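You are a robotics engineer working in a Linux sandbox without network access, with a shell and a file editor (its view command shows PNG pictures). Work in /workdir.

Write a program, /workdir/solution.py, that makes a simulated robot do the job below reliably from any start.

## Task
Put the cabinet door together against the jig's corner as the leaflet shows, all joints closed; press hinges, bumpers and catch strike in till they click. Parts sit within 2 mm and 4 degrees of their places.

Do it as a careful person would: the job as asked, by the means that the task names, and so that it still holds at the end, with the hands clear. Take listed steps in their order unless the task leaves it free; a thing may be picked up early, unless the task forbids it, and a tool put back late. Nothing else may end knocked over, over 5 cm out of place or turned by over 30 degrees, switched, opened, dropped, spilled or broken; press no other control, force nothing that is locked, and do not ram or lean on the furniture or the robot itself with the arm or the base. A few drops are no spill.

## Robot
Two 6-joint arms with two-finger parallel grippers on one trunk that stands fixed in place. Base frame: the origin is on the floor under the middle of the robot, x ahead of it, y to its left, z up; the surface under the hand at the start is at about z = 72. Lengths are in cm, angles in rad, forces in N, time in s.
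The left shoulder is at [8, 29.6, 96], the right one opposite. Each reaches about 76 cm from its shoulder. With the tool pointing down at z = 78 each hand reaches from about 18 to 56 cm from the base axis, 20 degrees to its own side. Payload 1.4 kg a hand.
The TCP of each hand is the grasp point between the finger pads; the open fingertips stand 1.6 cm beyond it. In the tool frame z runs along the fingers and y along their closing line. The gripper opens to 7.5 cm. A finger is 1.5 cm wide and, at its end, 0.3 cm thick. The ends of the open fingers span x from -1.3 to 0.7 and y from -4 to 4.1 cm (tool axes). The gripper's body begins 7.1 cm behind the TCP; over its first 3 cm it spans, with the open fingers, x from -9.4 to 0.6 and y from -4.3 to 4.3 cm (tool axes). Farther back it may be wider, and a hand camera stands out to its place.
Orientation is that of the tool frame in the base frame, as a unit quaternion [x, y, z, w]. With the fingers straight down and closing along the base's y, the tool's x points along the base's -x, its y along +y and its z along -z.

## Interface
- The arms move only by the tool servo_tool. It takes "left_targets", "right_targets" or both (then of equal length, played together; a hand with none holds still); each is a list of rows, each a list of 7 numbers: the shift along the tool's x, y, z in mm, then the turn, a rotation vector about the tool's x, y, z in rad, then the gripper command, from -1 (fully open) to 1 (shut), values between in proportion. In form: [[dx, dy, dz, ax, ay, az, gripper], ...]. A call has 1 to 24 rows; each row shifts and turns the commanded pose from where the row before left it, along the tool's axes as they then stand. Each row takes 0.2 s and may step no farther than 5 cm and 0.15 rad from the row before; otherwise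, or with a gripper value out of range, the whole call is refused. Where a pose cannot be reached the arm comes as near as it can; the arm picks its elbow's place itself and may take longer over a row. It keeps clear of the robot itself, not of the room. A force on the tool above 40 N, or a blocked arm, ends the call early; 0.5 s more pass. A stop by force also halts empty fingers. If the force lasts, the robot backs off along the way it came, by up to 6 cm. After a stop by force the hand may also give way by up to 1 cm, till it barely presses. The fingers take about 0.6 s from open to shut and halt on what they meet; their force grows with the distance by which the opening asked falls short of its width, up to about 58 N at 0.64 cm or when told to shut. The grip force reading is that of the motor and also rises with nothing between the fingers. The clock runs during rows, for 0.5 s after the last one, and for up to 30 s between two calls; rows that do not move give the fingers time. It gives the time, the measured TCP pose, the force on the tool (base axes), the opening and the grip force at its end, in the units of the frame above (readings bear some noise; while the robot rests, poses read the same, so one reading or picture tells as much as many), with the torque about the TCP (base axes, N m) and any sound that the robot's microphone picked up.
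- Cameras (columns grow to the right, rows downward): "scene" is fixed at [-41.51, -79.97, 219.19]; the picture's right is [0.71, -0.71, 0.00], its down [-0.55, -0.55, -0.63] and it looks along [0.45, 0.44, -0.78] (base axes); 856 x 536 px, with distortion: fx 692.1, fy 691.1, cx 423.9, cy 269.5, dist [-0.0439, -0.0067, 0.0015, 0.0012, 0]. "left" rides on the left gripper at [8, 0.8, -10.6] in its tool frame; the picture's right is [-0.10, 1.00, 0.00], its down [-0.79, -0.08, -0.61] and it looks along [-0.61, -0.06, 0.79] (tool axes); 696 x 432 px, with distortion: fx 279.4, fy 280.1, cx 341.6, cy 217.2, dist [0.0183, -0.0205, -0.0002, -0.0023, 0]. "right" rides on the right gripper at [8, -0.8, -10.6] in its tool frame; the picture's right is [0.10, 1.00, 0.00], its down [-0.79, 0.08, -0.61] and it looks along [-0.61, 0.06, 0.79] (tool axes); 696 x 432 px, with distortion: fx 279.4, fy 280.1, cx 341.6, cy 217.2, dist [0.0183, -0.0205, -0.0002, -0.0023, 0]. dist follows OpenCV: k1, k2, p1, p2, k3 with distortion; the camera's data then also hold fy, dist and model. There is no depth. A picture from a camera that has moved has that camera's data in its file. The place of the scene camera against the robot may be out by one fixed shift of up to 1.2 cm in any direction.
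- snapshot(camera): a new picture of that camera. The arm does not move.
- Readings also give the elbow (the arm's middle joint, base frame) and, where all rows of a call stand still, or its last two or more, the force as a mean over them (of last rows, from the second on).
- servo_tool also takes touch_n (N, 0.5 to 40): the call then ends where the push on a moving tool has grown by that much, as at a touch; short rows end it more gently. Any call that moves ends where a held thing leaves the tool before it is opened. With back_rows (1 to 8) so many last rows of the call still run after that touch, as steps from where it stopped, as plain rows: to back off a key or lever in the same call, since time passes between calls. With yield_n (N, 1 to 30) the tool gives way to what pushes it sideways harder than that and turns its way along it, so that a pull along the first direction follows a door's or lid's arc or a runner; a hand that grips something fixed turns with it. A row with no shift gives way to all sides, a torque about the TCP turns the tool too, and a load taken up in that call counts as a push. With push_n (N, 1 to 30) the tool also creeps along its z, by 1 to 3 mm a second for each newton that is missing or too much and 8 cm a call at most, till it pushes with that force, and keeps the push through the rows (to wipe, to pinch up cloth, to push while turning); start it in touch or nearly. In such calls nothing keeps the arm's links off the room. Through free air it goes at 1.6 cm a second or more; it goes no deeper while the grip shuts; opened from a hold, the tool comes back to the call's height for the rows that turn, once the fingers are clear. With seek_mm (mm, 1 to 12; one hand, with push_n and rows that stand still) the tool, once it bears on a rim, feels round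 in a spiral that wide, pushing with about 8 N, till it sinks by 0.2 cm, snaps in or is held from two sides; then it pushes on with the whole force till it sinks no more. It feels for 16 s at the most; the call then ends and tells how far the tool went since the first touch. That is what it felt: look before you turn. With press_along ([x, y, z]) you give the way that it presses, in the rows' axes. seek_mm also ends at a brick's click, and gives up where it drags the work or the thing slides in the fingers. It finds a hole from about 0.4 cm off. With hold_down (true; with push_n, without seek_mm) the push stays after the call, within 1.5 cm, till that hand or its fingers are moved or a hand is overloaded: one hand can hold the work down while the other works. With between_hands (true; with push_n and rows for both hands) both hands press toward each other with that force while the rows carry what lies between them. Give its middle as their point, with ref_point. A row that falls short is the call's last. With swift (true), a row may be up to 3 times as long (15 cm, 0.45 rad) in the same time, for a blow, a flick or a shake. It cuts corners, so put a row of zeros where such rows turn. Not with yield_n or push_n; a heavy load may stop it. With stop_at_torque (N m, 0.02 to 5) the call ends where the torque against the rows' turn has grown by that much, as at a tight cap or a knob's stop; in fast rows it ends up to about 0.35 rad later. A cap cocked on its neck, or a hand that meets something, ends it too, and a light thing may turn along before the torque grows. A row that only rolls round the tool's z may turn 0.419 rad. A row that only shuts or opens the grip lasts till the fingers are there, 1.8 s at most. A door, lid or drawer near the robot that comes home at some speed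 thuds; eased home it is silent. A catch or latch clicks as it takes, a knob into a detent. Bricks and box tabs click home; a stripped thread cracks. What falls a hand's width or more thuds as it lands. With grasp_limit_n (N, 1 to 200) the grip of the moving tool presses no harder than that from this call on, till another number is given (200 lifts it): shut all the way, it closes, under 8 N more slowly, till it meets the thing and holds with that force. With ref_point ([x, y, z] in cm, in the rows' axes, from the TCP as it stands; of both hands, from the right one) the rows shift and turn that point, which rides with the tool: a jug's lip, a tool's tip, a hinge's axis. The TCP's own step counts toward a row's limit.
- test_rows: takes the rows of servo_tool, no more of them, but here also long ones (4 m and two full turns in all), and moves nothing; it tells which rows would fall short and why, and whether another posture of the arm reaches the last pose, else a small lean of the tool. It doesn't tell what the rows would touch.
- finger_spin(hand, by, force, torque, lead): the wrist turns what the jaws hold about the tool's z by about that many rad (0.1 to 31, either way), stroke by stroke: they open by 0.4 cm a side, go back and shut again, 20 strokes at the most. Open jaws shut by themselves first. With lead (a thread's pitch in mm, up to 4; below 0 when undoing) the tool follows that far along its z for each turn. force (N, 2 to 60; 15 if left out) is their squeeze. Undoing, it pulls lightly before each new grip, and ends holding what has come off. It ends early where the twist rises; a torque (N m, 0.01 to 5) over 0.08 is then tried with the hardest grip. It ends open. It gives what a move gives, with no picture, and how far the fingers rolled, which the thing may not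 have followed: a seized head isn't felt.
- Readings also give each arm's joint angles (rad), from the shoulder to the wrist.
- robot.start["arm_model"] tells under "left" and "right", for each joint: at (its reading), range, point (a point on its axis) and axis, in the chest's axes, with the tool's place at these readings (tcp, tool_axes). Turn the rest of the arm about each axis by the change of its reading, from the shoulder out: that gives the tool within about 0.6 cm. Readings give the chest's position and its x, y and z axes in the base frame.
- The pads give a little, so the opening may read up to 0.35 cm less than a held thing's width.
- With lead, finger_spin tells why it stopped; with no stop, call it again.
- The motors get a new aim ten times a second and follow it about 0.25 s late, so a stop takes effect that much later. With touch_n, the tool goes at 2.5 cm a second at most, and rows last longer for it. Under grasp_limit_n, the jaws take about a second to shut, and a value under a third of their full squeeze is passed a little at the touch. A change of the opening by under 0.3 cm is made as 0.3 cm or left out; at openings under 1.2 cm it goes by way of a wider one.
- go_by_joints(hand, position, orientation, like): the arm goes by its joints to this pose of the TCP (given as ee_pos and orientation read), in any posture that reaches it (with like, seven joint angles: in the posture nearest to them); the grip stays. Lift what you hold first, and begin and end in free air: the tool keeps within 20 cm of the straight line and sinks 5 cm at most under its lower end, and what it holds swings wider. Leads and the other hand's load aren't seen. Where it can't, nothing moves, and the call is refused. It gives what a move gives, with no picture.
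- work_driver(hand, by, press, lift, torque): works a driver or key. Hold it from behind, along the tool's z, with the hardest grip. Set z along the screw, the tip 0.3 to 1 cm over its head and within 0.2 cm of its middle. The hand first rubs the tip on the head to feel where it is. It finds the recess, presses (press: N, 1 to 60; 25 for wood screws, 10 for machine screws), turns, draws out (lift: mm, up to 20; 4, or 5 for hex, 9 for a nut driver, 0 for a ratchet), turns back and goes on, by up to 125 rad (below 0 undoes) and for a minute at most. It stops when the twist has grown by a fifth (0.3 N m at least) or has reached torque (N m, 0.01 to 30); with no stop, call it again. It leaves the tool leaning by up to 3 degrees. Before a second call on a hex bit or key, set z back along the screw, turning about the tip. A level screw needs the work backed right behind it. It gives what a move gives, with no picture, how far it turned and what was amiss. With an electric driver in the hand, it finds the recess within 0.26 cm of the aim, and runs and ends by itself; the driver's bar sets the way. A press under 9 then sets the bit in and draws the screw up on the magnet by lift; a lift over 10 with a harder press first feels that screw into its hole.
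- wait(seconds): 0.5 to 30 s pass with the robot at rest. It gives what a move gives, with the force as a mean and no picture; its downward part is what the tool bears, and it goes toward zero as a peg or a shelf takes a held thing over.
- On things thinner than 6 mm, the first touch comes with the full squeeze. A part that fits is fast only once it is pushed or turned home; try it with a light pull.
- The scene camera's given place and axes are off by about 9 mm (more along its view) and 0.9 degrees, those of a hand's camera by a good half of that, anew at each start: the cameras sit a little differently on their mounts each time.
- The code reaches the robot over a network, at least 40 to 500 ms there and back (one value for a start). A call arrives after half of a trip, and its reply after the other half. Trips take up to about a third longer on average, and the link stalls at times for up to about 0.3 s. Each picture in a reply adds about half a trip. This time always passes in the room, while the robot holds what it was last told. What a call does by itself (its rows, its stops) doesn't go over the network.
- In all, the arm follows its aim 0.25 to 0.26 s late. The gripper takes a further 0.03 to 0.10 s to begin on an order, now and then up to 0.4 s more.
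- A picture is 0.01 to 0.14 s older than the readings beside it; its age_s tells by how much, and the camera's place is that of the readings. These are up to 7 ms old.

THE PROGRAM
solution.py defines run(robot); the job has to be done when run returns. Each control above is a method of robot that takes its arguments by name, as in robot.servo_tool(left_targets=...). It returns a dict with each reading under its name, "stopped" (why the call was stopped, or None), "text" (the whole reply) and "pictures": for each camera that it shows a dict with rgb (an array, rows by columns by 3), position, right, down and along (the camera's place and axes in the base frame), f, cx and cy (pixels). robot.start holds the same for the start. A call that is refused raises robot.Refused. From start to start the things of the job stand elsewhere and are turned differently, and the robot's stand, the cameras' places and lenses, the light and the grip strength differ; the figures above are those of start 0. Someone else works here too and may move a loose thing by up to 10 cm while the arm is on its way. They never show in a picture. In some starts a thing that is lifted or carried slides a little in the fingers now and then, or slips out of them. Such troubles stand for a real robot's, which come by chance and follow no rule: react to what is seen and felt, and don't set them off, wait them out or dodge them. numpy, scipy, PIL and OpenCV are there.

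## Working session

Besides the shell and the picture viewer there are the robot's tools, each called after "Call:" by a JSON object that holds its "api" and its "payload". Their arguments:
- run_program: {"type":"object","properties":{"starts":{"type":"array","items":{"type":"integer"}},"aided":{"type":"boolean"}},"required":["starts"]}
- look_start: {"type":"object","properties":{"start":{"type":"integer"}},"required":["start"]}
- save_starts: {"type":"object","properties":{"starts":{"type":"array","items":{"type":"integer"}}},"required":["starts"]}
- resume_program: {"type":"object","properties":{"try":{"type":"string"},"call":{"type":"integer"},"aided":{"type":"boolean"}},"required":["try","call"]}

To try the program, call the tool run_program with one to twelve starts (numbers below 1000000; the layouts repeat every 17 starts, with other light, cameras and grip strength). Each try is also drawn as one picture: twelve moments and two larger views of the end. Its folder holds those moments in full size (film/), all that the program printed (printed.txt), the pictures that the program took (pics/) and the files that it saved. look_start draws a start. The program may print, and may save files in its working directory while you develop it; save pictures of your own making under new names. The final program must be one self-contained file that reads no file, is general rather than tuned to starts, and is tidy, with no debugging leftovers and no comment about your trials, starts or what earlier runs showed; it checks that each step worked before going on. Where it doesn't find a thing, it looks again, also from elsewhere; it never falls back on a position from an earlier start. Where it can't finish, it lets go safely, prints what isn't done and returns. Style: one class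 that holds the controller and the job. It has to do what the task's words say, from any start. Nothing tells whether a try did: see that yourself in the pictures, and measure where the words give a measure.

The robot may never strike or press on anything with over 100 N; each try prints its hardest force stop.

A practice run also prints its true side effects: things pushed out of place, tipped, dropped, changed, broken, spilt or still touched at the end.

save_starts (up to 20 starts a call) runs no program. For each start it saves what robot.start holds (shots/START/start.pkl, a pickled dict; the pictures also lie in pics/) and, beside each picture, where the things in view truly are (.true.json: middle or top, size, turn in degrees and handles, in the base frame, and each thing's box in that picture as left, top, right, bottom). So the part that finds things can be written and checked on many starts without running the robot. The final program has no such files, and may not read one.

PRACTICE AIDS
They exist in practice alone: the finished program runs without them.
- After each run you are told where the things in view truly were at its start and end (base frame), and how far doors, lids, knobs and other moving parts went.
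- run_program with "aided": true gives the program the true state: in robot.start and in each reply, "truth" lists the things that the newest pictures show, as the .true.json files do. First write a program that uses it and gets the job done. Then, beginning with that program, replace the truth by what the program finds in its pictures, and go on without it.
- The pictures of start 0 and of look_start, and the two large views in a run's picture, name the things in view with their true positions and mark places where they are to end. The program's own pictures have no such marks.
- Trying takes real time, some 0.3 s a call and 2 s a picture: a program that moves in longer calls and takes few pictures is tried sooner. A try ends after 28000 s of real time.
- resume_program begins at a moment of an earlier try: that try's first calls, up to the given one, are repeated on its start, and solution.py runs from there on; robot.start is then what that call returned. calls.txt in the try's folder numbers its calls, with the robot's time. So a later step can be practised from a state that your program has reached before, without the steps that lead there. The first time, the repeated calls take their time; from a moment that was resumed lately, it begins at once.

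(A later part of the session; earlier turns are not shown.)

View /workdir/v/a.png

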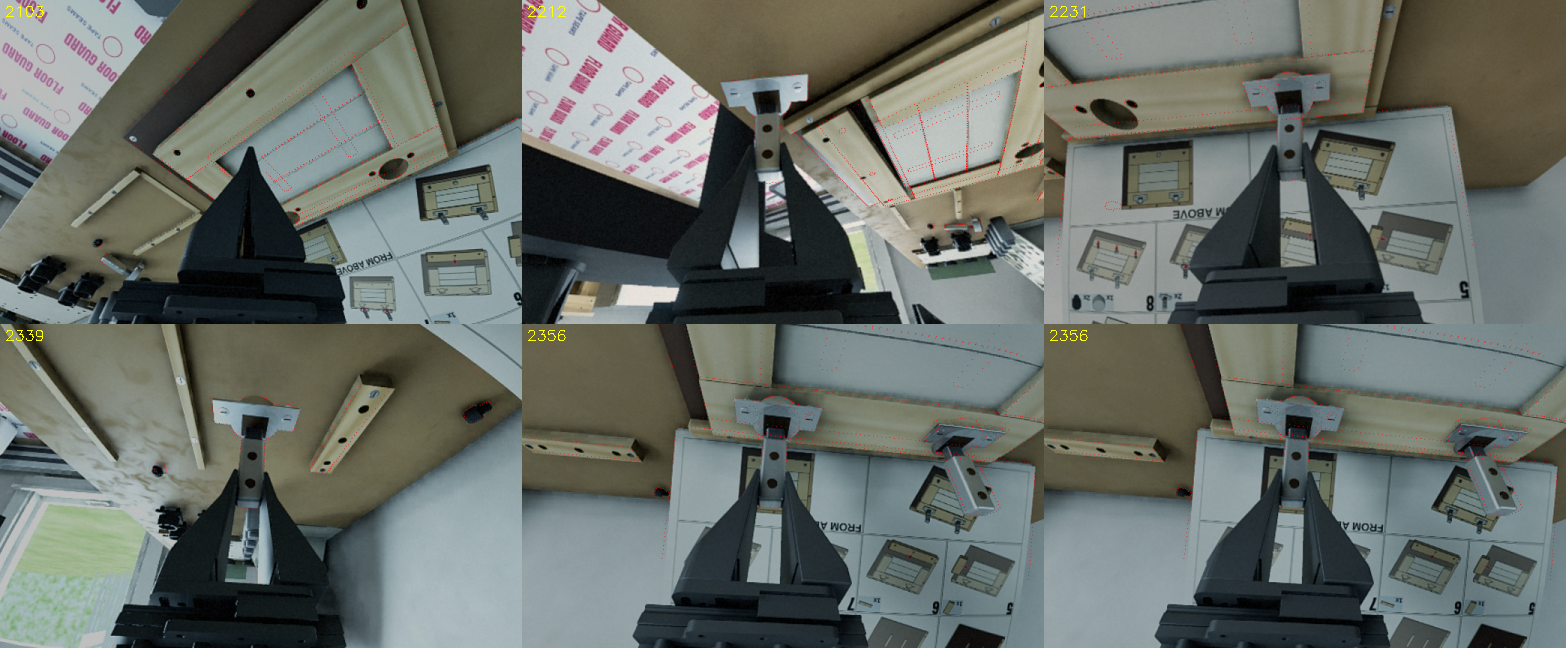

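```bash
cd /workdir/dev; wc -l src/*; cat src/00_head* src/10_robot*
```

```text
    80 src/00_head.py
   154 src/10_robot.py
   115 src/15_parts.py
   246 src/20_pictures.py
   121 src/25_fit.py
   241 src/30_find.py
   168 src/40_plan.py
   180 src/50_class.py
   677 src/60_handle.py
     4 src/99_run.py
  1986 total
"""Puts the plank door together in its jig and presses its hardware in.

Lengths are in cm. A pose is a 4 x 4 matrix in the base frame; most functions also take stacks of them.
The arms' readings are a few degrees off, so the job begins by calibrating both arms and their cameras
from pictures. Every part is then found in pictures, carried, pushed home and measured again.
"""
import itertools
from types import SimpleNamespace

import cv2
import numpy as np
from scipy import linalg, ndimage, optimize, sparse
from scipy.sparse.csgraph import connected_components
from scipy.spatial import ConvexHull
from scipy.spatial.transform import Rotation

X, Y, Z = np.eye(3)


# ---------------------------------------------------------------- poses

def pose(shift=(0, 0, 0), turn=(0, 0, 0)):
    """The pose with this position and rotation vector."""
    shift, turn = np.broadcast_arrays(np.asarray(shift, float), np.asarray(turn, float))
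    frame = np.zeros(shift.shape[:-1] + (4, 4))
    frame[..., :3, :3] = Rotation.from_rotvec(np.array(turn).reshape(-1, 3)).as_matrix().reshape(shift.shape + (3,))
    frame[..., :3, 3] = shift
    frame[..., 3, 3] = 1
    return frame


def turned(axis, degrees):
    return pose(turn=np.multiply.outer(np.radians(degrees), axis))


def inv(frame):
    back = np.zeros_like(frame)
    back[..., :3, :3] = np.swapaxes(frame[..., :3, :3], -1, -2)
    back[..., :3, 3:] = -back[..., :3, :3] @ frame[..., :3, 3:]
    back[..., 3, 3] = 1
    return back


def apply(frame, points):
    return np.asarray(points) @ np.swapaxes(frame[..., :3, :3], -1, -2) + frame[..., None, :3, 3]


def rotvec(frame):
    return Rotation.from_matrix(frame[..., :3, :3].reshape(-1, 3, 3)).as_rotvec().reshape(frame.shape[:-2] + (3,))


def nudged(frame, twist):
    """The pose shifted and turned about its own origin, both in base axes."""
    moved = pose(turn=twist[..., 3:]) @ frame
    moved[..., :3, 3] = frame[..., :3, 3] + twist[..., :3]
    return moved


def twist_between(start, end):
    return np.concatenate([end[..., :3, 3] - start[..., :3, 3], rotvec(end @ inv(start))], -1)


def carried(start, end):
    """The matrix that turns a twist about one point into the same twist about another."""
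    return np.block([[np.eye(3), np.cross(end - start, np.eye(3))], [np.zeros((3, 3)), np.eye(3)]])


def length(vectors):
    return np.linalg.norm(vectors, axis=-1)


def unit(vectors):
    return vectors / np.maximum(length(vectors), 1e-9)[..., None]


def grid(*axes):
    """All combinations of the given coordinates, one to a row."""
    return np.stack(np.meshgrid(*axes, indexing="ij"), -1).reshape(-1, len(axes)).astype(float)


# ---------------------------------------------------------------- the robot (the right arm mirrors the left)

HANDS = {"left": 1, "right": -1}
LINKS = np.array([[6, 30, 96], [2, 0, 0], [0, 0, 26.4], [24.5, 0, 6], [0, 0, -7.4], [0, 0, 0]])
AXES = np.array([-Z, Y, Y, Y, X, Z])
ZEROS = np.array([0, 0, 1, 1, 1, 0]) * np.pi / 2
LIMITS = np.array([[-2.583, -1.536, 0.3, -1.536, 0.035, -2.059], [3.019, 2.059, 3.054, 1.536, 3.107, 2.059]])
WRIST = np.array([-4.4, 0, -16.63])
LINK_WEIGHTS = 9.8 * np.array([1.5, 1.0, 0.45, 0.4, 0.7])
DOWN = turned(Y, 180)
FULL_OPENING = 7.5
FRICTION = np.array([3, 6, 5.5, 5, 4.5, 4]) / 1000  # how far each joint trails its command
STIFFNESS = np.array([75, 75, 75, 11, 11, 10]) * 100  # N cm for each rad that a joint is off its command
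FINGERTIP = np.array([-0.15, 0, 1.5])

# A finger's sections: z, the x of its sloping edge, and its thickness. Its straight edge lies at FINGER_FRONT.
FINGER_FRONT = 0.57
FINGER = np.array([[1.6, -0.9, 0.27], [0.9, -1.2, 0.38], [-0.4, -2.3, 0.57], [-1.6, -3.4, 0.86], [-2.4, -4.2, 1.15],
                   [-6.0, -8.4, 2.5], [-7.1, -9.4, 2.6]])
# Straight edges of the fingers' outline as the left camera sees it: the finger's side and two points.
FINGER_EDGES = np.array([
    [-1, 0.609, -2.380, -5.216, 0.603, -0.888, -1.665], [-1, 0.575, -0.625, -0.594, 0.578, -0.273, 1.335],
    [-1, -1.188, 0.000, 0.785, -3.973, -0.163, -2.320], [-1, 0.421, -2.475, -6.256, -1.277, -2.474, -6.257],
    [1, 0.568, 0.874, -1.566, 0.570, 2.175, -4.661], [1, 0.547, 0.292, 1.336, 0.554, 0.602, -0.407],
    [1, -1.033, -0.007, 0.949, -3.364, 0.107, -1.641], [1, 0.387, 2.465, -5.747, 0.389, 2.466, -6.721],
    [1, 0.153, 2.531, -6.939, -0.582, 2.537, -6.935], [1, 0.628, -1.481, -6.440, 0.611, -2.730, -6.430]])

# Each joint truly stands off its reading by a constant, by its give under load and by its backlash.
JOINT_ERRORS = np.array([[0] * 6, [0, 5e-4, 7e-4, 8e-3, 11e-3, 9e-3], [24e-4, 5e-4, 5e-4, 10e-4, 15e-4, 5e-4]])
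JOINT_ERROR_SPREAD = np.array([[1e-4, 0.007, 0.007, 0.035, 0.035, 0.035], [1e-4] * 3 + [1e-3] * 3, [4e-4] * 6])
MOUNT_SPREAD = np.repeat([0.8, 0.012], 3)
VIEW_SPREAD = np.repeat([0.03, 0.0008], 3)


def mirrored(hand, frame):
    flip = np.array([1, HANDS[hand], 1, 1])
    return frame * flip * flip[:, None]


def aimed(x, y, z, yaw=0, pitch=0, lean=0):
    """A tool pose: fingers down, then leant to the left, pitched outward and turned about the vertical."""
    return pose([x, y, z]) @ turned(Z, yaw) @ turned(Y, -pitch) @ turned(X, lean) @ DOWN


def drawn_mount(hand):
    """The camera's pose in the tool frame by the robot's data."""
    side = HANDS[hand]
    right, along = np.array([-0.0975 * side, 0.9952, 0]), np.array([-0.6083, -0.0596 * side, 0.7915])
    axes = np.column_stack([right, np.cross(along, right), along])
    return pose([8, 0.8 * side, -10.6], Rotation.from_matrix(axes).as_rotvec())


def forward(hand, joints):
    """The frames of the six joints and of the tool."""
    frame, frames = np.eye(4), []
    for i in range(6):
        frame = frame @ pose(LINKS[i], np.multiply.outer(joints[..., i] - ZEROS[i], AXES[i]))
        frames.append(frame)
    frames.append(frame @ DOWN @ pose(-WRIST))
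    return mirrored(hand, np.stack(frames, -3))


def inverse(hand, tool):
    """The joint angles for a tool pose, elbow up. Out of reach, the elbow's angle falls outside its limits."""
    link = mirrored(hand, tool) @ pose(WRIST) @ DOWN
    x, y, z = np.moveaxis(link[..., :3, 3] - LINKS[0], -1, 0)
    swing = -np.arctan2(y, x)
    wrist = pose(turn=np.multiply.outer(swing, Z)) @ link
    pitch = np.arctan2(wrist[..., 0, 2], wrist[..., 2, 2])
    out = np.hypot(x, y) - LINKS[1, 0] - LINKS[4, 2] * np.sin(pitch)
    up = z - LINKS[4, 2] * np.cos(pitch)
    upper, fore = length(LINKS[2]), length(LINKS[3])
    bend = np.arccos(np.clip((out ** 2 + up ** 2 - upper ** 2 - fore ** 2) / (2 * upper * fore), -1, 1))
    lift = np.arctan2(out, up) - np.arctan2(fore * np.sin(bend), upper + fore * np.cos(bend))
    elbow = bend + np.arctan2(LINKS[3, 2], LINKS[3, 0])
    side = np.pi / 2 - np.arcsin(np.clip(wrist[..., 1, 2], -1, 1))
    roll = np.arctan2(wrist[..., 1, 0], wrist[..., 1, 1])
    return np.stack([swing, lift, elbow, pitch + np.pi - lift - elbow, side, roll], -1)


def slack(joints):
    """How far the joint nearest to a limit is from it."""
    return np.minimum(joints - LIMITS[0], LIMITS[1] - joints).min(-1)


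def jacobian(hand, frames, point):
    """For each joint, the twist that it gives to a point riding with the tool."""
    axes = HANDS[hand] * np.einsum("...jik,jk->...ji", frames[..., :6, :3, :3], AXES * [1, HANDS[hand], 1])
    return np.concatenate([np.cross(axes, point[..., None, :] - frames[..., :6, :3, 3]), axes], -1)


def bearing(arm, frames, force):
    """The joints' torques, in N cm, with which the arm's working point exerts a force."""
    levers = jacobian(arm.hand, frames, apply(frames[..., -1, :, :], [arm.point])[..., 0, :])[..., :3]
    return np.einsum("...ij,...j->...i", levers, force @ base_of(arm)[:3, :3])


def error_terms(arm, joints, force):
    """What JOINT_ERRORS are multiplied by. The arm's drift is the way that each joint last moved."""
    frames = forward(arm.hand, joints)
    origins = frames[..., :3, 3]
    centres = [(origins[..., i, :] + origins[..., i + 1, :]) / 2 for i in range(1, 5)]
    centres.append(apply(frames[..., 6, :, :], [[WRIST[0], 0, -10]])[..., 0, :])
    torque = -(bearing(arm, frames, force) + sum(weight * jacobian(arm.hand, frames, centre)[..., 2] * (np.arange(6) <= i + 1)
                                                 for i, (weight, centre) in enumerate(zip(LINK_WEIGHTS, centres)))) / 100
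    return np.stack([np.ones_like(torque), torque, np.clip(torque / 0.05 - arm.drift, -1, 1)], -2)


def finger_points(opening, sections=FINGER, across=(0, 1)):
    """Points on the outer and inner faces of both fingers, in the tool frame."""
    points = np.array([[FINGER_FRONT + (back - FINGER_FRONT) * part, opening / 2 + layer * thickness * (1 - part / 2), z]
                       for z, back, thickness in sections for part in across for layer in (0, 1)])
    return np.stack([points, points * [1, -1, 1]])


def base_of(arm):
    return pose(arm.state[24:27], arm.state[27:30])


def joints_for(arm, tools):
    """The joint angles that the arm reads with its tool truly at these poses, but for its give."""
    return inverse(arm.hand, inv(base_of(arm)) @ tools) - arm.state[:6]


def off_body(points):
    """How far points in the robot's frame are from its platform, the arms' feet and the mast."""
    x, y, z = np.moveaxis(points, -1, 0)
    above = np.minimum(z - 85, np.minimum(np.hypot(x - 6, np.abs(y) - 30) - 7, np.hypot(x, y) - 9))
    return np.maximum(np.maximum(x - 16.8, np.abs(y) - 44.5), above)


def eased(count):
    parts = np.linspace(0, 1, count + 1)
    return 0.4 * parts + 0.6 * parts ** 2 * (3 - 2 * parts)


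def between(arm, start, end, parts):
    """Poses on the straight line between two, turning as the joints would."""
    parts = parts[:, None]
    joints = joints_for(arm, start) * (1 - parts) + joints_for(arm, end) * parts
    path = base_of(arm) @ forward(arm.hand, joints + arm.state[:6])[:, -1]
    path[:, :3, 3] = start[:3, 3] * (1 - parts) + end[:3, 3] * parts
    return path


def reachable_steps(start, path):
    """The path with its first poses drawn toward the start, so that no step is longer than a row may be."""
    path = path.copy()
    for i, goal in enumerate(path):
        step = twist_between(start, goal)
        start = path[i] = nudged(start, step / max(1, length(step[:3]) / 4.9, length(step[3:]) / 0.148))
    return path
```

```bash
cd /workdir/dev; cat src/15_parts* src/20_pictures* src/25_fit*
```

```text
# ---------------------------------------------------------------- the parts
# The jig's frame is the world: its origin is the inner corner on the plate, x runs to the far fence, y to the left one.

BENCH = -0.6
TABLE, WOOD, WHITE, PLATE, METAL, RUBBER = range(6)


def box(x, y, z, bevel=0.0):
    cuts = (1 - np.eye(3)) * bevel if bevel else np.zeros((1, 3))
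    return np.concatenate([grid(*([low + cut, high - cut] for (low, high), cut in zip((x, y, z), row))) for row in cuts])


def lathe(profile, x=0.0, y=0.0, sides=16):
    """Points round an upright axis; the profile lists radii and heights."""
    angles = np.arange(sides) * 2 * np.pi / sides
    return np.array([[x + r * np.cos(angle), y - r * np.sin(angle), z] for r, z in profile for angle in angles])


def rim(corners, closed=True, spacing=0.45, trim=0.25):
    """Points and directions along a polygon's sides. Seen from above, the light face lies to their left."""
    corners, rows = np.asarray(corners, float), []
    for start, end in zip(corners[:None if closed else -1], np.roll(corners, -1, 0)):
        span = length(end - start)
        places = np.linspace(trim, span - trim, int(span / spacing) + 1) if span > 3 * trim else [span / 2]
        rows += [[start + (end - start) * place / span, (end - start) / span] for place in places]
    return np.array(rows)


def top_rim(piece):
    (x0, y0, _), (x1, y1, z) = piece.min(0), piece.max(0)
    return rim([[x0, y0, z], [x1, y0, z], [x1, y1, z], [x0, y1, z]])


def shape(name, colour, pieces, rests=(0,), rims=None, turns=(0,), **more):
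    """A kind of thing: convex pieces, the tilts about its y at which it rests, and the turns that leave it the same."""
    points = np.concatenate(pieces)
    rests = np.array([pose(-apply(tilt, points)[:, 2].min() * Z) @ tilt for tilt in turned(Y, rests)])
    faces = [np.unique(ConvexHull(piece).equations.round(5), axis=0) for piece in pieces]
    return SimpleNamespace(name=name, colour=colour, pieces=pieces, faces=faces, points=points, rests=rests, rims=rims,
                           middle=(points.min(0) + points.max(0)) / 2, turns=turned(Z, turns), **more)


def board(name, colour, size, holes=(), groove=None, tongues=()):
    """A flat part with holes (x, y, radius) in its top. Its marks are spots that look darker than those beside them."""
    half = np.array(size) / 2
    body = box(*np.column_stack([-half, half]))
    rims = [top_rim(body)] + [rim(lathe([(r, half[2])], x, y, 24 if r > 1 else 8)) for x, y, r in holes]
    marks = [[[x, y, half[2]], (r + 0.5) * X, Z] for x, y, r in holes]
    if groove is not None:
        along = np.cross(groove, Z) * half
        marks += [[groove * half + along * part + 0.1 * Z, 0.58 * Z, groove] for part in (-0.7, -0.35, 0, 0.35, 0.7)]
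    return shape(name, colour, [body, *tongues], rims=np.concatenate(rims), turns=(0,) if marks else (0, 180), half=half,
                 marks=np.array(marks))


HINGE_STILE = board("hinge stile", WOOD, (5.5, 28, 1.9), groove=-X,
                    holes=[hole for y in (-8, 8) for hole in ((0.5, y, 1.75), (-0.45, y - 2.35, 0.4), (-0.45, y + 2.35, 0.4))])
CATCH_STILE = board("catch stile", WOOD, (5.5, 28, 1.9), groove=X, holes=[(-1, y, 0.41) for y in (-11.5, 0, 11.5)])
RAIL = board("rail", WOOD, (12, 5, 1.9), groove=-Y, tongues=[box((-6.7, 6.7), (-1.75, 2.5), (-0.3, 0.3))])
PLANK = board("plank", WHITE, (4.4, 19.4, 0.6))
BLOCK = board("block", WOOD, (2.5, 13, 1.5))
HINGE = shape("hinge", METAL, rests=(0, -105), pieces=[
    lathe([(1.53, -1.2), (1.73, -0.95), (1.73, 0)]), lathe([(1.88, 0), (1.88, 0.1)]), box((-1.9, 0.3), (-3.1, 3.1), (0, 0.1)),
    *(lathe([(0.28, -1), (0.39, -0.8), (0.39, 0)], -0.95, y, 8) for y in (-2.35, 2.35)),
    box((0.27, 0.95), (-0.64, 0.64), (0, 2)), box((-0.1, 1.3), (-0.85, 0.85), (1.5, 6.6), 0.12)])
BUMPER = shape("bumper", RUBBER, rests=(-90, 0, 180), turns=np.arange(-90, 90, 15), pieces=[
    lathe([(0.7, 0), (0.7, 0.85), (0.5, 1.1)]), lathe([(0.3, -0.9), (0.4, -0.75), (0.4, 0)])])
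STRIKE = shape("catch strike", METAL, rests=(0, -90, 180), turns=np.arange(-90, 90, 15), pieces=[
    lathe([(0.9, 0), (0.9, 0.93), (0.84, 1)]), lathe([(0.32, -0.8), (0.4, -0.68), (0.4, 0)])])
STRIPS = [box((-16.72, -6.3), (y - 0.6, y + 0.6), (0, 0.62)) for y in (-9, -19)]
FENCES = [box((0, 1.5), (-30.5, 1.5), (0, 1.2)), box((-26.5, 0), (0, 1.5), (0, 1.2))]
JIG = shape("jig", PLATE, [box((-26.5, 1.5), (-30.5, 1.5), (BENCH, 0)), *STRIPS, *FENCES], rims=np.concatenate(
    [*map(top_rim, STRIPS), rim([[-0.5, -30.5, 0], [-26.5, -30.5, 0], [-26.5, -0.5, 0]], False),
     rim([[0.07, -0.5, 0], [0.07, -29.5, 0]], False)]))
LEAN = np.array([0.47, 0, 0.883])
LEAFLET = shape("leaflet", WHITE, [np.concatenate([grid(np.linspace(-21.3, 21.3, 9), np.linspace(0, 30, 7), [-0.3]) @ [Y, LEAN, X],
                                                   grid([5, 10, 15, 19], [-21.3, 21.3], [0, 0.3])])],
                rims=rim([21 * Y + 14 * LEAN, 21 * Y, -21 * Y, -21 * Y + 14 * LEAN], False))
BOARDS = HINGE_STILE, CATCH_STILE, RAIL, RAIL, PLANK, PLANK, PLANK
HARDWARE = HINGE, HINGE, BUMPER, BUMPER, STRIKE
LOOK_ALIKE = {WOOD: [WOOD], WHITE: [WHITE], METAL: [WHITE, METAL, RUBBER], RUBBER: [METAL, RUBBER]}


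# The boards in the leaflet's order: each one's place, where it may be let go from there, and the pushes that take it home.
# The grooves are deeper than the planks need, so a push of no force is stopped by sight; each plank moves the last one on.
DOOR = [(HINGE_STILE, pose([-2.75, -14, 0.95]), grid([-4.75, -6.75, -8.75], [-0.6], [0.62]), [(Y, 5), (X, 5), (Y, 5)]),
        (RAIL, pose([-11.5, -2.5, 0.95]), [[-1.2, -1, 0]], [(Y, 5), (X, 5)]),
        (PLANK, pose([-7.25, -14, 0.92]), [[-1.75, -1.3, 0]], [(Y, 3), (X, 0)]),
        (PLANK, pose([-11.58, -14, 0.92]), [[-1.45, -1.3, 0]], [(Y, 3), (X, 0)]),
        (PLANK, pose([-15.9, -14, 0.92]), [[-0.3, -2.9, 0]], [(X, 0), (Y, 3), (X, 0)]),
        (RAIL, pose([-11.5, -25.5, 0.95], np.pi * Z), [[-1.2, -1.7, 0]], [(X, 4), (Y, 0), (X, 5)]),
        (CATCH_STILE, pose([-20.25, -14, 0.95]), [[-1.55, -0.5, 0]], [(Y, 5), (X, 5)])]
# The hardware in the leaflet's order: the stile that takes it, and the mouth of its hole there.
SEATS = [(HINGE, HINGE_STILE, [0.5, 8, 0.95]), (HINGE, HINGE_STILE, [0.5, -8, 0.95]), (STRIKE, CATCH_STILE, [-1, 0, 0.95]),
         (BUMPER, CATCH_STILE, [-1, 11.5, 0.95]), (BUMPER, CATCH_STILE, [-1, -11.5, 0.95])]


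def thing_at(kind, frame):
    return SimpleNamespace(kind=kind, pose=frame, riders=[], home=False)


def top_of(thing):
    return apply(thing.pose, thing.kind.points)[:, 2].max()


def near_jig(points, margin):
    """Whether any of these points is over the jig's plate or within a margin of it."""
    return (np.abs(points[..., :2] - JIG.middle[:2]) < np.ptp(JIG.points, axis=0)[:2] / 2 + margin).all(-1).any(-1)


def shift_to(thing, frame):
    """Gives a thing a new pose; the hardware that sits in it goes along."""
    for rider in thing.riders:
        rider.pose = frame @ inv(thing.pose) @ rider.pose
    thing.pose = frame
# ---------------------------------------------------------------- pictures

BENCH_TONE = np.float32([55, 100, 128])
# By material: how its tones step at its outline, from outside to inside.
TINTS = {WOOD: [2, 0, 0], WHITE: [1, 0.5, 0], PLATE: [2, 0, 0], METAL: [0, 1, 0], RUBBER: [-0.3, 1, 0]}


def pixels(view, local):
    """Where points given in the camera's frame appear in its picture."""
    depth = np.maximum(local[..., 2], 0.5)
    x, y = local[..., 0] / depth, local[..., 1] / depth
    k1, k2, p1, p2 = view.distortion[:4].tolist()
    r = np.minimum(x * x + y * y, 3.2)
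    gain = 1 + r * (k1 + r * k2)
    (fx, _, cx), (_, fy, cy) = view.lens[:2].tolist()
    return np.stack([fx * (x * gain + 2 * p1 * x * y + p2 * (r + 2 * x * x)) + cx,
                     fy * (y * gain + p1 * (r + 2 * y * y) + 2 * p2 * x * y) + cy], -1).astype(np.float32)


def sample(image, spots, mode=cv2.INTER_LINEAR):
    """The image's values at these pixel positions; zero outside it."""
    flat = spots.reshape(-1, 2).astype(np.float32)
    padded = np.concatenate([flat, np.zeros((1024 - len(flat) % 1024, 2), np.float32)]).reshape(-1, 1024, 2)
    values = cv2.remap(image, padded, None, mode).reshape(-1, *image.shape[2:])[:len(flat)]
    return values.reshape(spots.shape[:-1] + image.shape[2:])


def project(view, points):
    """Pixels of base-frame points, and which of them the picture shows clear of the gripper."""
    back = inv(view.pose).astype(points.dtype)
    local = points @ back[:3, :3].T + back[:3, 3]
    spots = pixels(view, local)
    return spots, (local[..., 2] > 1) & (sample(view.clear, spots, cv2.INTER_NEAREST) > 0)


def rays(view, spots):
    """Directions of these pixels in the camera's frame, at unit depth."""
    flat = cv2.undistortPointsIter(np.asarray(spots, float).reshape(-1, 1, 2), view.lens, view.distortion, None, None,
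                                   (cv2.TERM_CRITERIA_COUNT, 20, 0)).reshape(-1, 2)
    return np.column_stack([flat, np.ones(len(flat))])


def paint(image, view, pieces, value, margin=0):
    """Fills in the outlines of convex pieces given in the camera's frame."""
    for piece in pieces:
        outline = cv2.convexHull(np.round(pixels(view, piece) * 8).astype(np.int32))
        cv2.fillConvexPoly(image, outline, value, shift=3)
        if margin:
            cv2.polylines(image, [outline], True, value, 2 * margin, shift=3)
    return image


def clear_of_gripper(view, mount):
    """The mask of pixels that show neither the camera's own gripper nor the lens's rim."""
    rows, columns = view.rgb.shape[:2]
    mask = np.zeros((rows, columns), np.uint8)
    cv2.circle(mask, (columns // 2, rows // 2), int(1.3 * view.lens[0, 0]), 1, -1)
    mask[:2], mask[-2:], mask[:, :2], mask[:, -2:] = 0, 0, 0, 0
    pieces = [side for i in range(len(FINGER) - 1) for side in finger_points(view.opening, FINGER[i:i + 2])]
    pieces.append(grid([-9.4, 0.8], [-4.6, 4.6], [-9, -6.3]))
    return paint(mask, view, [apply(inv(mount), piece) for piece in pieces], 0, margin=3)


def log_tones(rgb):
    """Brightness, blueness and greenness, as logarithms: a shadow changes the first one alone."""
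    logs = np.log(rgb.astype(np.float32) + 6)
    return logs @ np.array([[1 / 3, -1, -0.5], [1 / 3, 0, 1], [1 / 3, 1, -0.5]], np.float32)


def bench_tone(views, points):
    """The log_tones of the bench top, the brownest thing among these points, as one camera sees it."""
    sights = [(view, *project(view, points)) for view in views]
    tones = log_tones(np.concatenate([sample(cv2.blur(view.rgb, (3, 3)), spots[seen]) for view, spots, seen in sights]))
    brown = np.abs(tones[:, 1] - np.percentile(tones[:, 1], 12)) < 0.06
    return np.median(tones[brown], 0)


def toned(rgb, bench):
    """The picture in brightness, blueness and greenness, scaled so that the bench top reads BENCH_TONE."""
    tones = log_tones(cv2.GaussianBlur(rgb.astype(np.float32), (0, 0), 0.6)) - bench
    tones[..., 0] = np.exp(tones[..., 0]) - 1
    return np.clip(BENCH_TONE + 0.5 + tones * np.float32([BENCH_TONE[0], 100, 100]), 0, 255).astype(np.uint8)


def likeness(tones, colour):
    """From 0 to 1, how much these tones look like that material."""
    light, blue, green = np.moveaxis(tones.astype(np.float32) - BENCH_TONE, -1, 0)

    def above(values, low, high):
        return np.clip((values - low) / (high - low), 0, 1)

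    if colour == TABLE:
        return above(blue, 30, 15) * above(green, -11, -6)
    if colour == WOOD:
        return above(light + blue, -10, 90) * above(blue, 48, 36)
    if colour == WHITE:
        return above(light, 5, 50) * above(blue, 30, 45)
    if colour == PLATE:
        return above(green, -4, -10) * above(light, 10, -15)
    if colour == METAL:
        return above(blue - 22 * above(light, 5, -25), 25, 45)
    return above(blue, 45, 70) * above(light, 10, -10)


def plane(low, high, step, z):
    """A level grid of points, x along the rows and y along the columns."""
    xs, ys = np.arange(low[0], high[0], step), np.arange(low[1], high[1], step)
    return grid(xs, ys, [z]).astype(np.float32).reshape(len(xs), len(ys), 3)


# ---------------------------------------------------------------- calibration

def outline_distance(rgb):
    """Signed distance in pixels to the outline of the dark gripper before a light wall, at threefold size."""
    grey = cv2.resize(rgb.mean(2, dtype=np.float32), None, fx=3, fy=3, interpolation=cv2.INTER_CUBIC)
    rows, columns = grey.shape
    split = cv2.threshold(grey[rows // 2:, columns // 5:-columns // 5].clip(0, 255).astype(np.uint8), 0, 1, cv2.THRESH_OTSU)[0]
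    low, high = (cv2.blur(spread(grey, np.ones((25, 25))), (9, 9)) for spread in (cv2.erode, cv2.dilate))
    dark = grey < np.where((low < split) & (high > split) & (high - low > 70), (low + high) / 2, split)
    outlines = cv2.findContours(dark.astype(np.uint8), cv2.RETR_EXTERNAL, cv2.CHAIN_APPROX_NONE)[0]
    gripper = max(outlines, key=lambda outline: cv2.pointPolygonTest(outline, (columns / 2, 0.95 * rows), True))
    inside = cv2.drawContours(np.zeros(dark.shape, np.uint8), [gripper], -1, 1, -1)
    distance = cv2.distanceTransform(1 - inside, cv2.DIST_L2, 5) - cv2.distanceTransform(inside, cv2.DIST_L2, 5)
    return cv2.GaussianBlur(distance + inside - np.float32(0.5), (0, 0), 1.2) / 3


def mount_from_fingers(hand, views):
    """The twist from the drawn to the true camera mount by the fingers' outline, and the misfit in pixels."""
    maps = [outline_distance(view.rgb) for view in views]
    along = np.linspace(0, 1, 7)[:, None, None]
    edges = FINGER_EDGES[:, 1:4] * (1 - along) + FINGER_EDGES[:, 4:] * along

    def misfit(scaled):
        back, parts = inv(nudged(drawn_mount(hand), scaled * MOUNT_SPREAD)), []
        for view, distance in zip(views, maps):
            points = (edges + FINGER_EDGES[:, :1] * view.opening / 2 * Y).reshape(-1, 3) * [1, HANDS[hand], 1]
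            spots = pixels(view, apply(back, points)) * 3 + 1
            parts.append(ndimage.map_coordinates(distance, spots.T[::-1], order=1, mode="nearest"))
        return np.concatenate(parts + [0.3 * scaled])

    def slopes(scaled):
        return optimize.approx_fprime(scaled, misfit, 0.01)

    fit = optimize.least_squares(misfit, np.zeros(6), slopes, loss="soft_l1", f_scale=0.5)
    return fit.x * MOUNT_SPREAD, np.percentile(np.abs(fit.fun), 80)


def matched_features(views, level):
    """Features of the bench in all views: the view and the ray of each, and the pairs that look alike."""
    sift = cv2.SIFT_create(contrastThreshold=0.015, edgeThreshold=6, enable_precise_upscale=True)
    found = []
    for view in views:
        y = view.pose[1, 3]
        points = plane([14, y - 33], [76, y + 33], 0.12, level)
        spots, seen = project(view, points)
        flat = sample(cv2.cvtColor(view.rgb, cv2.COLOR_RGB2GRAY), spots, cv2.INTER_CUBIC)
        keys = sift.detect(flat, cv2.erode(seen.astype(np.uint8), np.ones((11, 11))))
        keys = [cv2.KeyPoint(*key.pt, key.size, 0, key.response, key.octave)
                for key in {key.pt: key for key in keys if key.size < 12}.values()]
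        looks = sift.compute(flat, keys)[1]
        at = np.array([key.pt for key in keys])
        places = points[0, 0] + np.column_stack([at[:, ::-1] * 0.12, np.zeros(len(at))])
        found.append((places, rays(view, project(view, places)[0]), np.sqrt(looks / looks.sum(1, keepdims=True))))
    first = np.cumsum([0] + [len(places) for places, _, _ in found])
    pairs = []
    for (i, a), (j, b) in itertools.combinations(enumerate(found), 2):
        alike = (a[2] @ b[2].T) * (length(a[0][:, None] - b[0]) < 8)
        rows, best = np.arange(len(alike)), alike.argmax(1)
        second, top = np.partition(alike, -2)[:, -2:].T
        good = (alike.argmax(0)[best] == rows) & (top > 0.9) & (1 - top < 0.55 * (1 - second))
        if good.sum() >= 8:
            pairs.append(np.column_stack([first[i] + rows[good], first[j] + best[good]]))
    owners = np.repeat(np.arange(len(views)), np.diff(first))
    return owners, np.concatenate([ray for _, ray, _ in found]), np.concatenate(pairs)


def true_frames(hand, state, joints, terms):
    """The frames of forward by a calibration state: the joints' errors, the camera mount's, then the robot's pose."""
    return pose(state[24:27], state[27:30]) @ forward(hand, joints + (terms * state[:18].reshape(3, 6)).sum(-2))


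def modelled_cameras(views, state):
    """Camera poses and their derivatives by the state, which goes on with a small twist for each view."""
    hand, terms = views[0].hand, np.array([view.terms for view in views])
    frames = true_frames(hand, state, np.array([view.joints for view in views]), terms)
    cameras = frames[:, -1] @ nudged(drawn_mount(hand), state[18:24])
    by_joints = np.tile(jacobian(hand, frames, cameras[:, :3, 3]).transpose(0, 2, 1), 3) * terms.reshape(-1, 1, 18)
    by_base = [carried(state[24:27], camera[:3, 3]) for camera in cameras]
    slopes = np.concatenate([by_joints, np.kron(np.eye(2), frames[:, -1, :3, :3]), by_base], 2).reshape(-1, 30)
    return nudged(cameras, state[30:].reshape(-1, 6)), np.hstack([slopes, np.eye(len(slopes))])


def adjust_bundle(views, state, prior, spread, sightings, level, level_spread, scales):
    """Fits the state and the landmarks to sightings (view, landmark, ray).

    Returns them, the state's information matrix and each sighting's misfit in pixels.
    """
    owners, marks, directions = sightings
    count, rows, focal = marks.max() + 1, np.arange(len(marks) + 1), views[0].lens[0, 0]
    cameras = modelled_cameras(views, state)[0][owners]
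    sight = np.einsum("nij,nj->ni", cameras[:, :3, :3], directions)
    hits = cameras[:, :3, 3] + sight * ((level - cameras[:, 2, 3]) / sight[:, 2])[:, None]
    points = np.column_stack([np.bincount(marks, column) / np.bincount(marks) for column in hits.T])
    for scale in scales:
        cameras, slopes = modelled_cameras(views, state)
        turn, reach = cameras[owners, :3, :3], points[marks] - cameras[owners, :3, 3]
        local = np.einsum("nji,nj->ni", turn, reach)
        image = local[:, :2] / local[:, 2:]
        error = (directions[:, :2] - image) * focal
        weight = 2 / scale / np.sqrt(1 + (length(error) / scale) ** 2)
        by_point = (np.eye(3)[:2] - image[:, :, None] * Z) @ turn.transpose(0, 2, 1)
        by_point *= (weight * focal / local[:, 2])[:, None, None]
        by_camera = np.concatenate([-by_point, np.cross(by_point, reach[:, None])], 2)
        blocks = np.tile(np.diag([0.01, 0.01, level_spread ** -2]), (count, 1, 1))
        np.add.at(blocks, marks, by_point.transpose(0, 2, 1) @ by_point)
        undo = sparse.bsr_matrix((np.linalg.inv(blocks), np.arange(count), np.arange(count + 1)))
        by_point = sparse.bsr_matrix((by_point, marks, rows))
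        by_camera = sparse.bsr_matrix((by_camera, owners, rows), (2 * len(marks), 6 * len(views)))
        pull, mixed = (error * weight[:, None]).ravel(), by_camera.T @ by_point
        point_pull = by_point.T @ pull + np.outer(level - points[:, 2], Z).ravel() / level_spread ** 2
        normal = slopes.T @ (by_camera.T @ by_camera - mixed @ undo @ mixed.T).toarray() @ slopes
        drive = slopes.T @ (by_camera.T @ pull - mixed @ (undo @ point_pull))
        normal += np.diag(spread ** -2)
        step = np.linalg.solve(normal, drive + (prior - state) / spread ** 2)
        state = state + step
        points += (undo @ (point_pull - mixed.T @ (slopes @ step))).reshape(-1, 3)
    return state, points, normal, length(error)


def calibration(views, mount, level):
    """The state of modelled_cameras that explains how the bench looks in one arm's views, and its information matrix."""
    prior = np.r_[JOINT_ERRORS.ravel(), mount, np.zeros(6 + 6 * len(views))]
    spread = np.r_[JOINT_ERROR_SPREAD.ravel(), np.repeat([0.015, 0.0007, 1e-5, 1e-6], 3), np.tile(VIEW_SPREAD, len(views))]
    owners, directions, pairs = matched_features(views, level)
    ends = pairs.ravel()
    sightings = owners[ends], np.arange(len(ends)) // 2, directions[ends]
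    state, points, _, misfit = adjust_bundle(views, prior, prior, spread, sightings, level, 1.0, np.geomspace(60, 3, 9))
    pairs = pairs[(misfit.reshape(-1, 2).max(1) < 2.5) & (np.abs(points[:, 2] - level) < 3)]
    tracks = connected_components(sparse.coo_matrix((np.ones(len(pairs)), pairs.T), (len(owners),) * 2), False)[1]
    sizes, seen_from = np.bincount(tracks), np.bincount(np.unique(np.column_stack([tracks, owners]), axis=0)[:, 0])
    keep = ((sizes >= 3) & (sizes == seen_from))[tracks]
    sightings = owners[keep], np.unique(tracks[keep], return_inverse=True)[1], directions[keep]
    scales = np.r_[np.geomspace(4, 0.6, 6), [0.6] * 5]
    state, _, information, _ = adjust_bundle(views, state, prior, spread, sightings, level, 100.0, scales)
    information[24:30] = information[:, 24:30] = 0
    return state, information
# ---------------------------------------------------------------- fitting a part's edges to pictures

def silhouette(view, pieces, local):
    """Points and directions, in the part's frame, along the outline of its convex pieces at this pose."""
    flats = [pixels(view, apply(local, piece)) for piece in pieces]
    hulls = [cv2.convexHull(flat, clockwise=True, returnPoints=False)[:, 0] for flat in flats]
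    rows = []
    for i, (piece, flat, hull) in enumerate(zip(pieces, flats, hulls)):
        ring = np.append(hull, hull[0])
        travelled = np.r_[0, np.cumsum(length(np.diff(flat[ring], axis=0)))]
        marks = np.arange(1, travelled[-1], max(3, travelled[-1] / 60))
        side = np.searchsorted(travelled, marks) - 1
        direction = np.diff(piece[ring], axis=0)[side]
        points = piece[ring[side]] + direction * ((marks - travelled[side]) / np.diff(travelled)[side])[:, None]
        spots, outside = pixels(view, apply(local, points)), np.ones(len(points), bool)
        for j, other in enumerate(hulls):
            if j != i:
                corners = flats[j][other]
                inward = unit(np.roll(corners, -1, 0) - corners)[:, ::-1] * [1, -1]
                outside &= ((spots[:, None] - corners) * inward).sum(2).min(1) < -1
        rows.append(np.stack([points, unit(direction)], 1)[outside])
    return np.concatenate(rows)


def edge_matches(view, kind, frame, reach):
    """Looks across each visible edge of the model, this many cm either way, for steps in the picture's tones.

    Returns the edges' points, pixels and outward normals, and for each its steps' offsets and strengths.
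    """
    local = inv(view.pose) @ frame
    edges = silhouette(view, kind.pieces, local) if kind.rims is None else kind.rims
    edges = edges[project(view, apply(frame, edges[:, 0]))[1]]
    spots = pixels(view, apply(local, edges[:, 0]))
    along = unit(pixels(view, apply(local, edges[:, 0] + 0.05 * edges[:, 1])) - spots)
    normals = along[:, ::-1] * [-1, 1]
    span = np.clip(reach * view.lens[0, 0] / length(local[:3, 3]), 3, 24)
    offsets = np.arange(-round(span) - 1, round(span) + 1.1, 0.5)
    lines = spots[:, None] + normals[:, None] * offsets[:, None]
    profile = np.mean([sample(view.tones, lines + along[:, None] * k) for k in (-1.2, 0, 1.2)], 0, np.float32)
    steps = (profile[:, :-3] - profile[:, 3:]) / 1.5
    # The lens blurs in linear light, so an edge lies nearer to its bright side than the steepest step does.
    light = profile[:, :-3, 0] + profile[:, 3:, 0]
    steps[..., 0] *= 1.1 * light / (ndimage.maximum_filter1d(light, 11) + 1)
    slope = np.maximum(steps @ TINTS[kind.colour], 0.4 * length(steps))
    before, peak, after = slope[:, :-2], slope[:, 1:-1], slope[:, 2:]
    strength = peak ** 3 / (peak ** 3 + 8 ** 3) * (peak >= before) * (peak > after)
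    strength *= sample(view.clear, lines[:, 2:-3], cv2.INTER_NEAREST)
    if kind.rims is not None:
        strength[:, 1:] *= np.cumprod(1 - 0.6 * strength, 1)[:, :-1]
    found = offsets[2:-3] + 0.25 + 0.25 * np.clip((after - before) / (2 * peak - before - after + 1e-6), -1, 1)
    return edges[:, 0], spots, normals, found, strength


def edge_equations(view, frame, matches, blur):
    """Normal equations for the twist that takes the frame's edges to their matches, and which are there already."""
    points, spots, normals, found, strength = matches
    points = apply(frame, points)
    local = apply(inv(view.pose), points)
    scale = view.lens[0, 0] / length(local)[:, None]
    gaps = found - ((pixels(view, local) - spots) * normals).sum(1, keepdims=True)
    likely = strength * np.exp(-0.5 * (gaps / np.maximum(blur * scale, 0.8)) ** 2)
    weight = likely.sum(1) / (likely.sum(1) + 0.1) / (1 + (0.06 * scale[:, 0]) ** 2)
    error = (likely * gaps).sum(1) / (likely.sum(1) + 1e-9)
    across = np.column_stack([normals, -(normals * local[:, :2]).sum(1) / local[:, 2]]) @ view.pose[:3, :3].T
    rows = np.column_stack([across, np.cross(points - frame[:3, 3], across)]) * view.lens[0, 0] / local[:, 2:]
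    hits = np.minimum(2 * (strength * (np.abs(gaps) < np.maximum(1.2, 0.07 * scale))).sum(1), 1)
    return rows.T * weight @ rows, rows.T @ (weight * error), hits


def stages(reach):
    """How far edges are looked for, and how widely their matches are then weighed, from coarse to fine."""
    return (reach, np.array([0.6, 0.4, 0.25]) * reach), (reach / 2, np.array([0.15, 0.08, 0.05]) * reach), (0.15, [0.02] * 2)


def fit_edges(kind, guess, views, freedom, reach=0.6):
    """The pose near the guess at which the model's edges lie on the pictures', and the share of them that do.

    The rows of freedom are the twists by which the guess may be off.
    """
    state = np.zeros(len(freedom))
    for span, blurs in stages(reach):
        matches = [edge_matches(view, kind, nudged(guess, state @ freedom), span) for view in views]
        for blur in blurs:
            frame = nudged(guess, state @ freedom)
            normal, drive, hits = zip(*(edge_equations(view, frame, *pair, blur) for view, *pair in zip(views, matches)))
            normal = freedom @ sum(normal) @ freedom.T + np.eye(len(state))
            state = state + np.linalg.solve(normal, freedom @ sum(drive) - state)
    return nudged(guess, state @ freedom), np.concatenate([*hits, np.zeros(5)]).mean()


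def best_fit(kind, guesses, views, freedom, reach):
    return max((fit_edges(kind, guess, views, freedom, reach) for guess in guesses), key=lambda fit: fit[1])


def loose(shift, height, tilt, yaw):
    """How far a pose may be off: level shift and height in cm, tilt and yaw in degrees."""
    return np.diag([shift, shift, height, *np.radians([tilt, tilt, yaw])])


def registration(views, prior, information, things):
    """The calibration state that also puts the edges of things (kind, pose, freedom) where the views show them."""
    ends = np.cumsum([len(prior)] + [len(freedom) for _, _, freedom in things])
    information = linalg.block_diag(information, np.eye(ends[-1] - ends[0]))
    state = prior = np.r_[prior, np.zeros(ends[-1] - ends[0])]
    columns = np.eye(len(state))
    for span, blurs in stages(0.5):
        matches = {}
        for blur in blurs:
            cameras, slopes = modelled_cameras(views, state[:ends[0]])
            normal, drive = information.copy(), information @ (prior - state)
            for (i, view), (j, (kind, guess, freedom)) in itertools.product(enumerate(views), enumerate(things)):
                own = freedom.T @ columns[ends[j]:ends[j + 1]]
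                view.pose, frame = cameras[i], nudged(guess, own @ state)
                if (i, j) not in matches:
                    matches[i, j] = edge_matches(view, kind, frame, span)
                square, pull, _ = edge_equations(view, frame, matches[i, j], blur)
                rows = own - carried(view.pose[:3, 3], frame[:3, 3]) @ slopes[6 * i:6 * i + 6] @ columns[:ends[0]]
                normal += rows.T @ square @ rows
                drive += rows.T @ pull
            state = state + np.linalg.solve(normal, drive)
    return state[:ends[0]]
```

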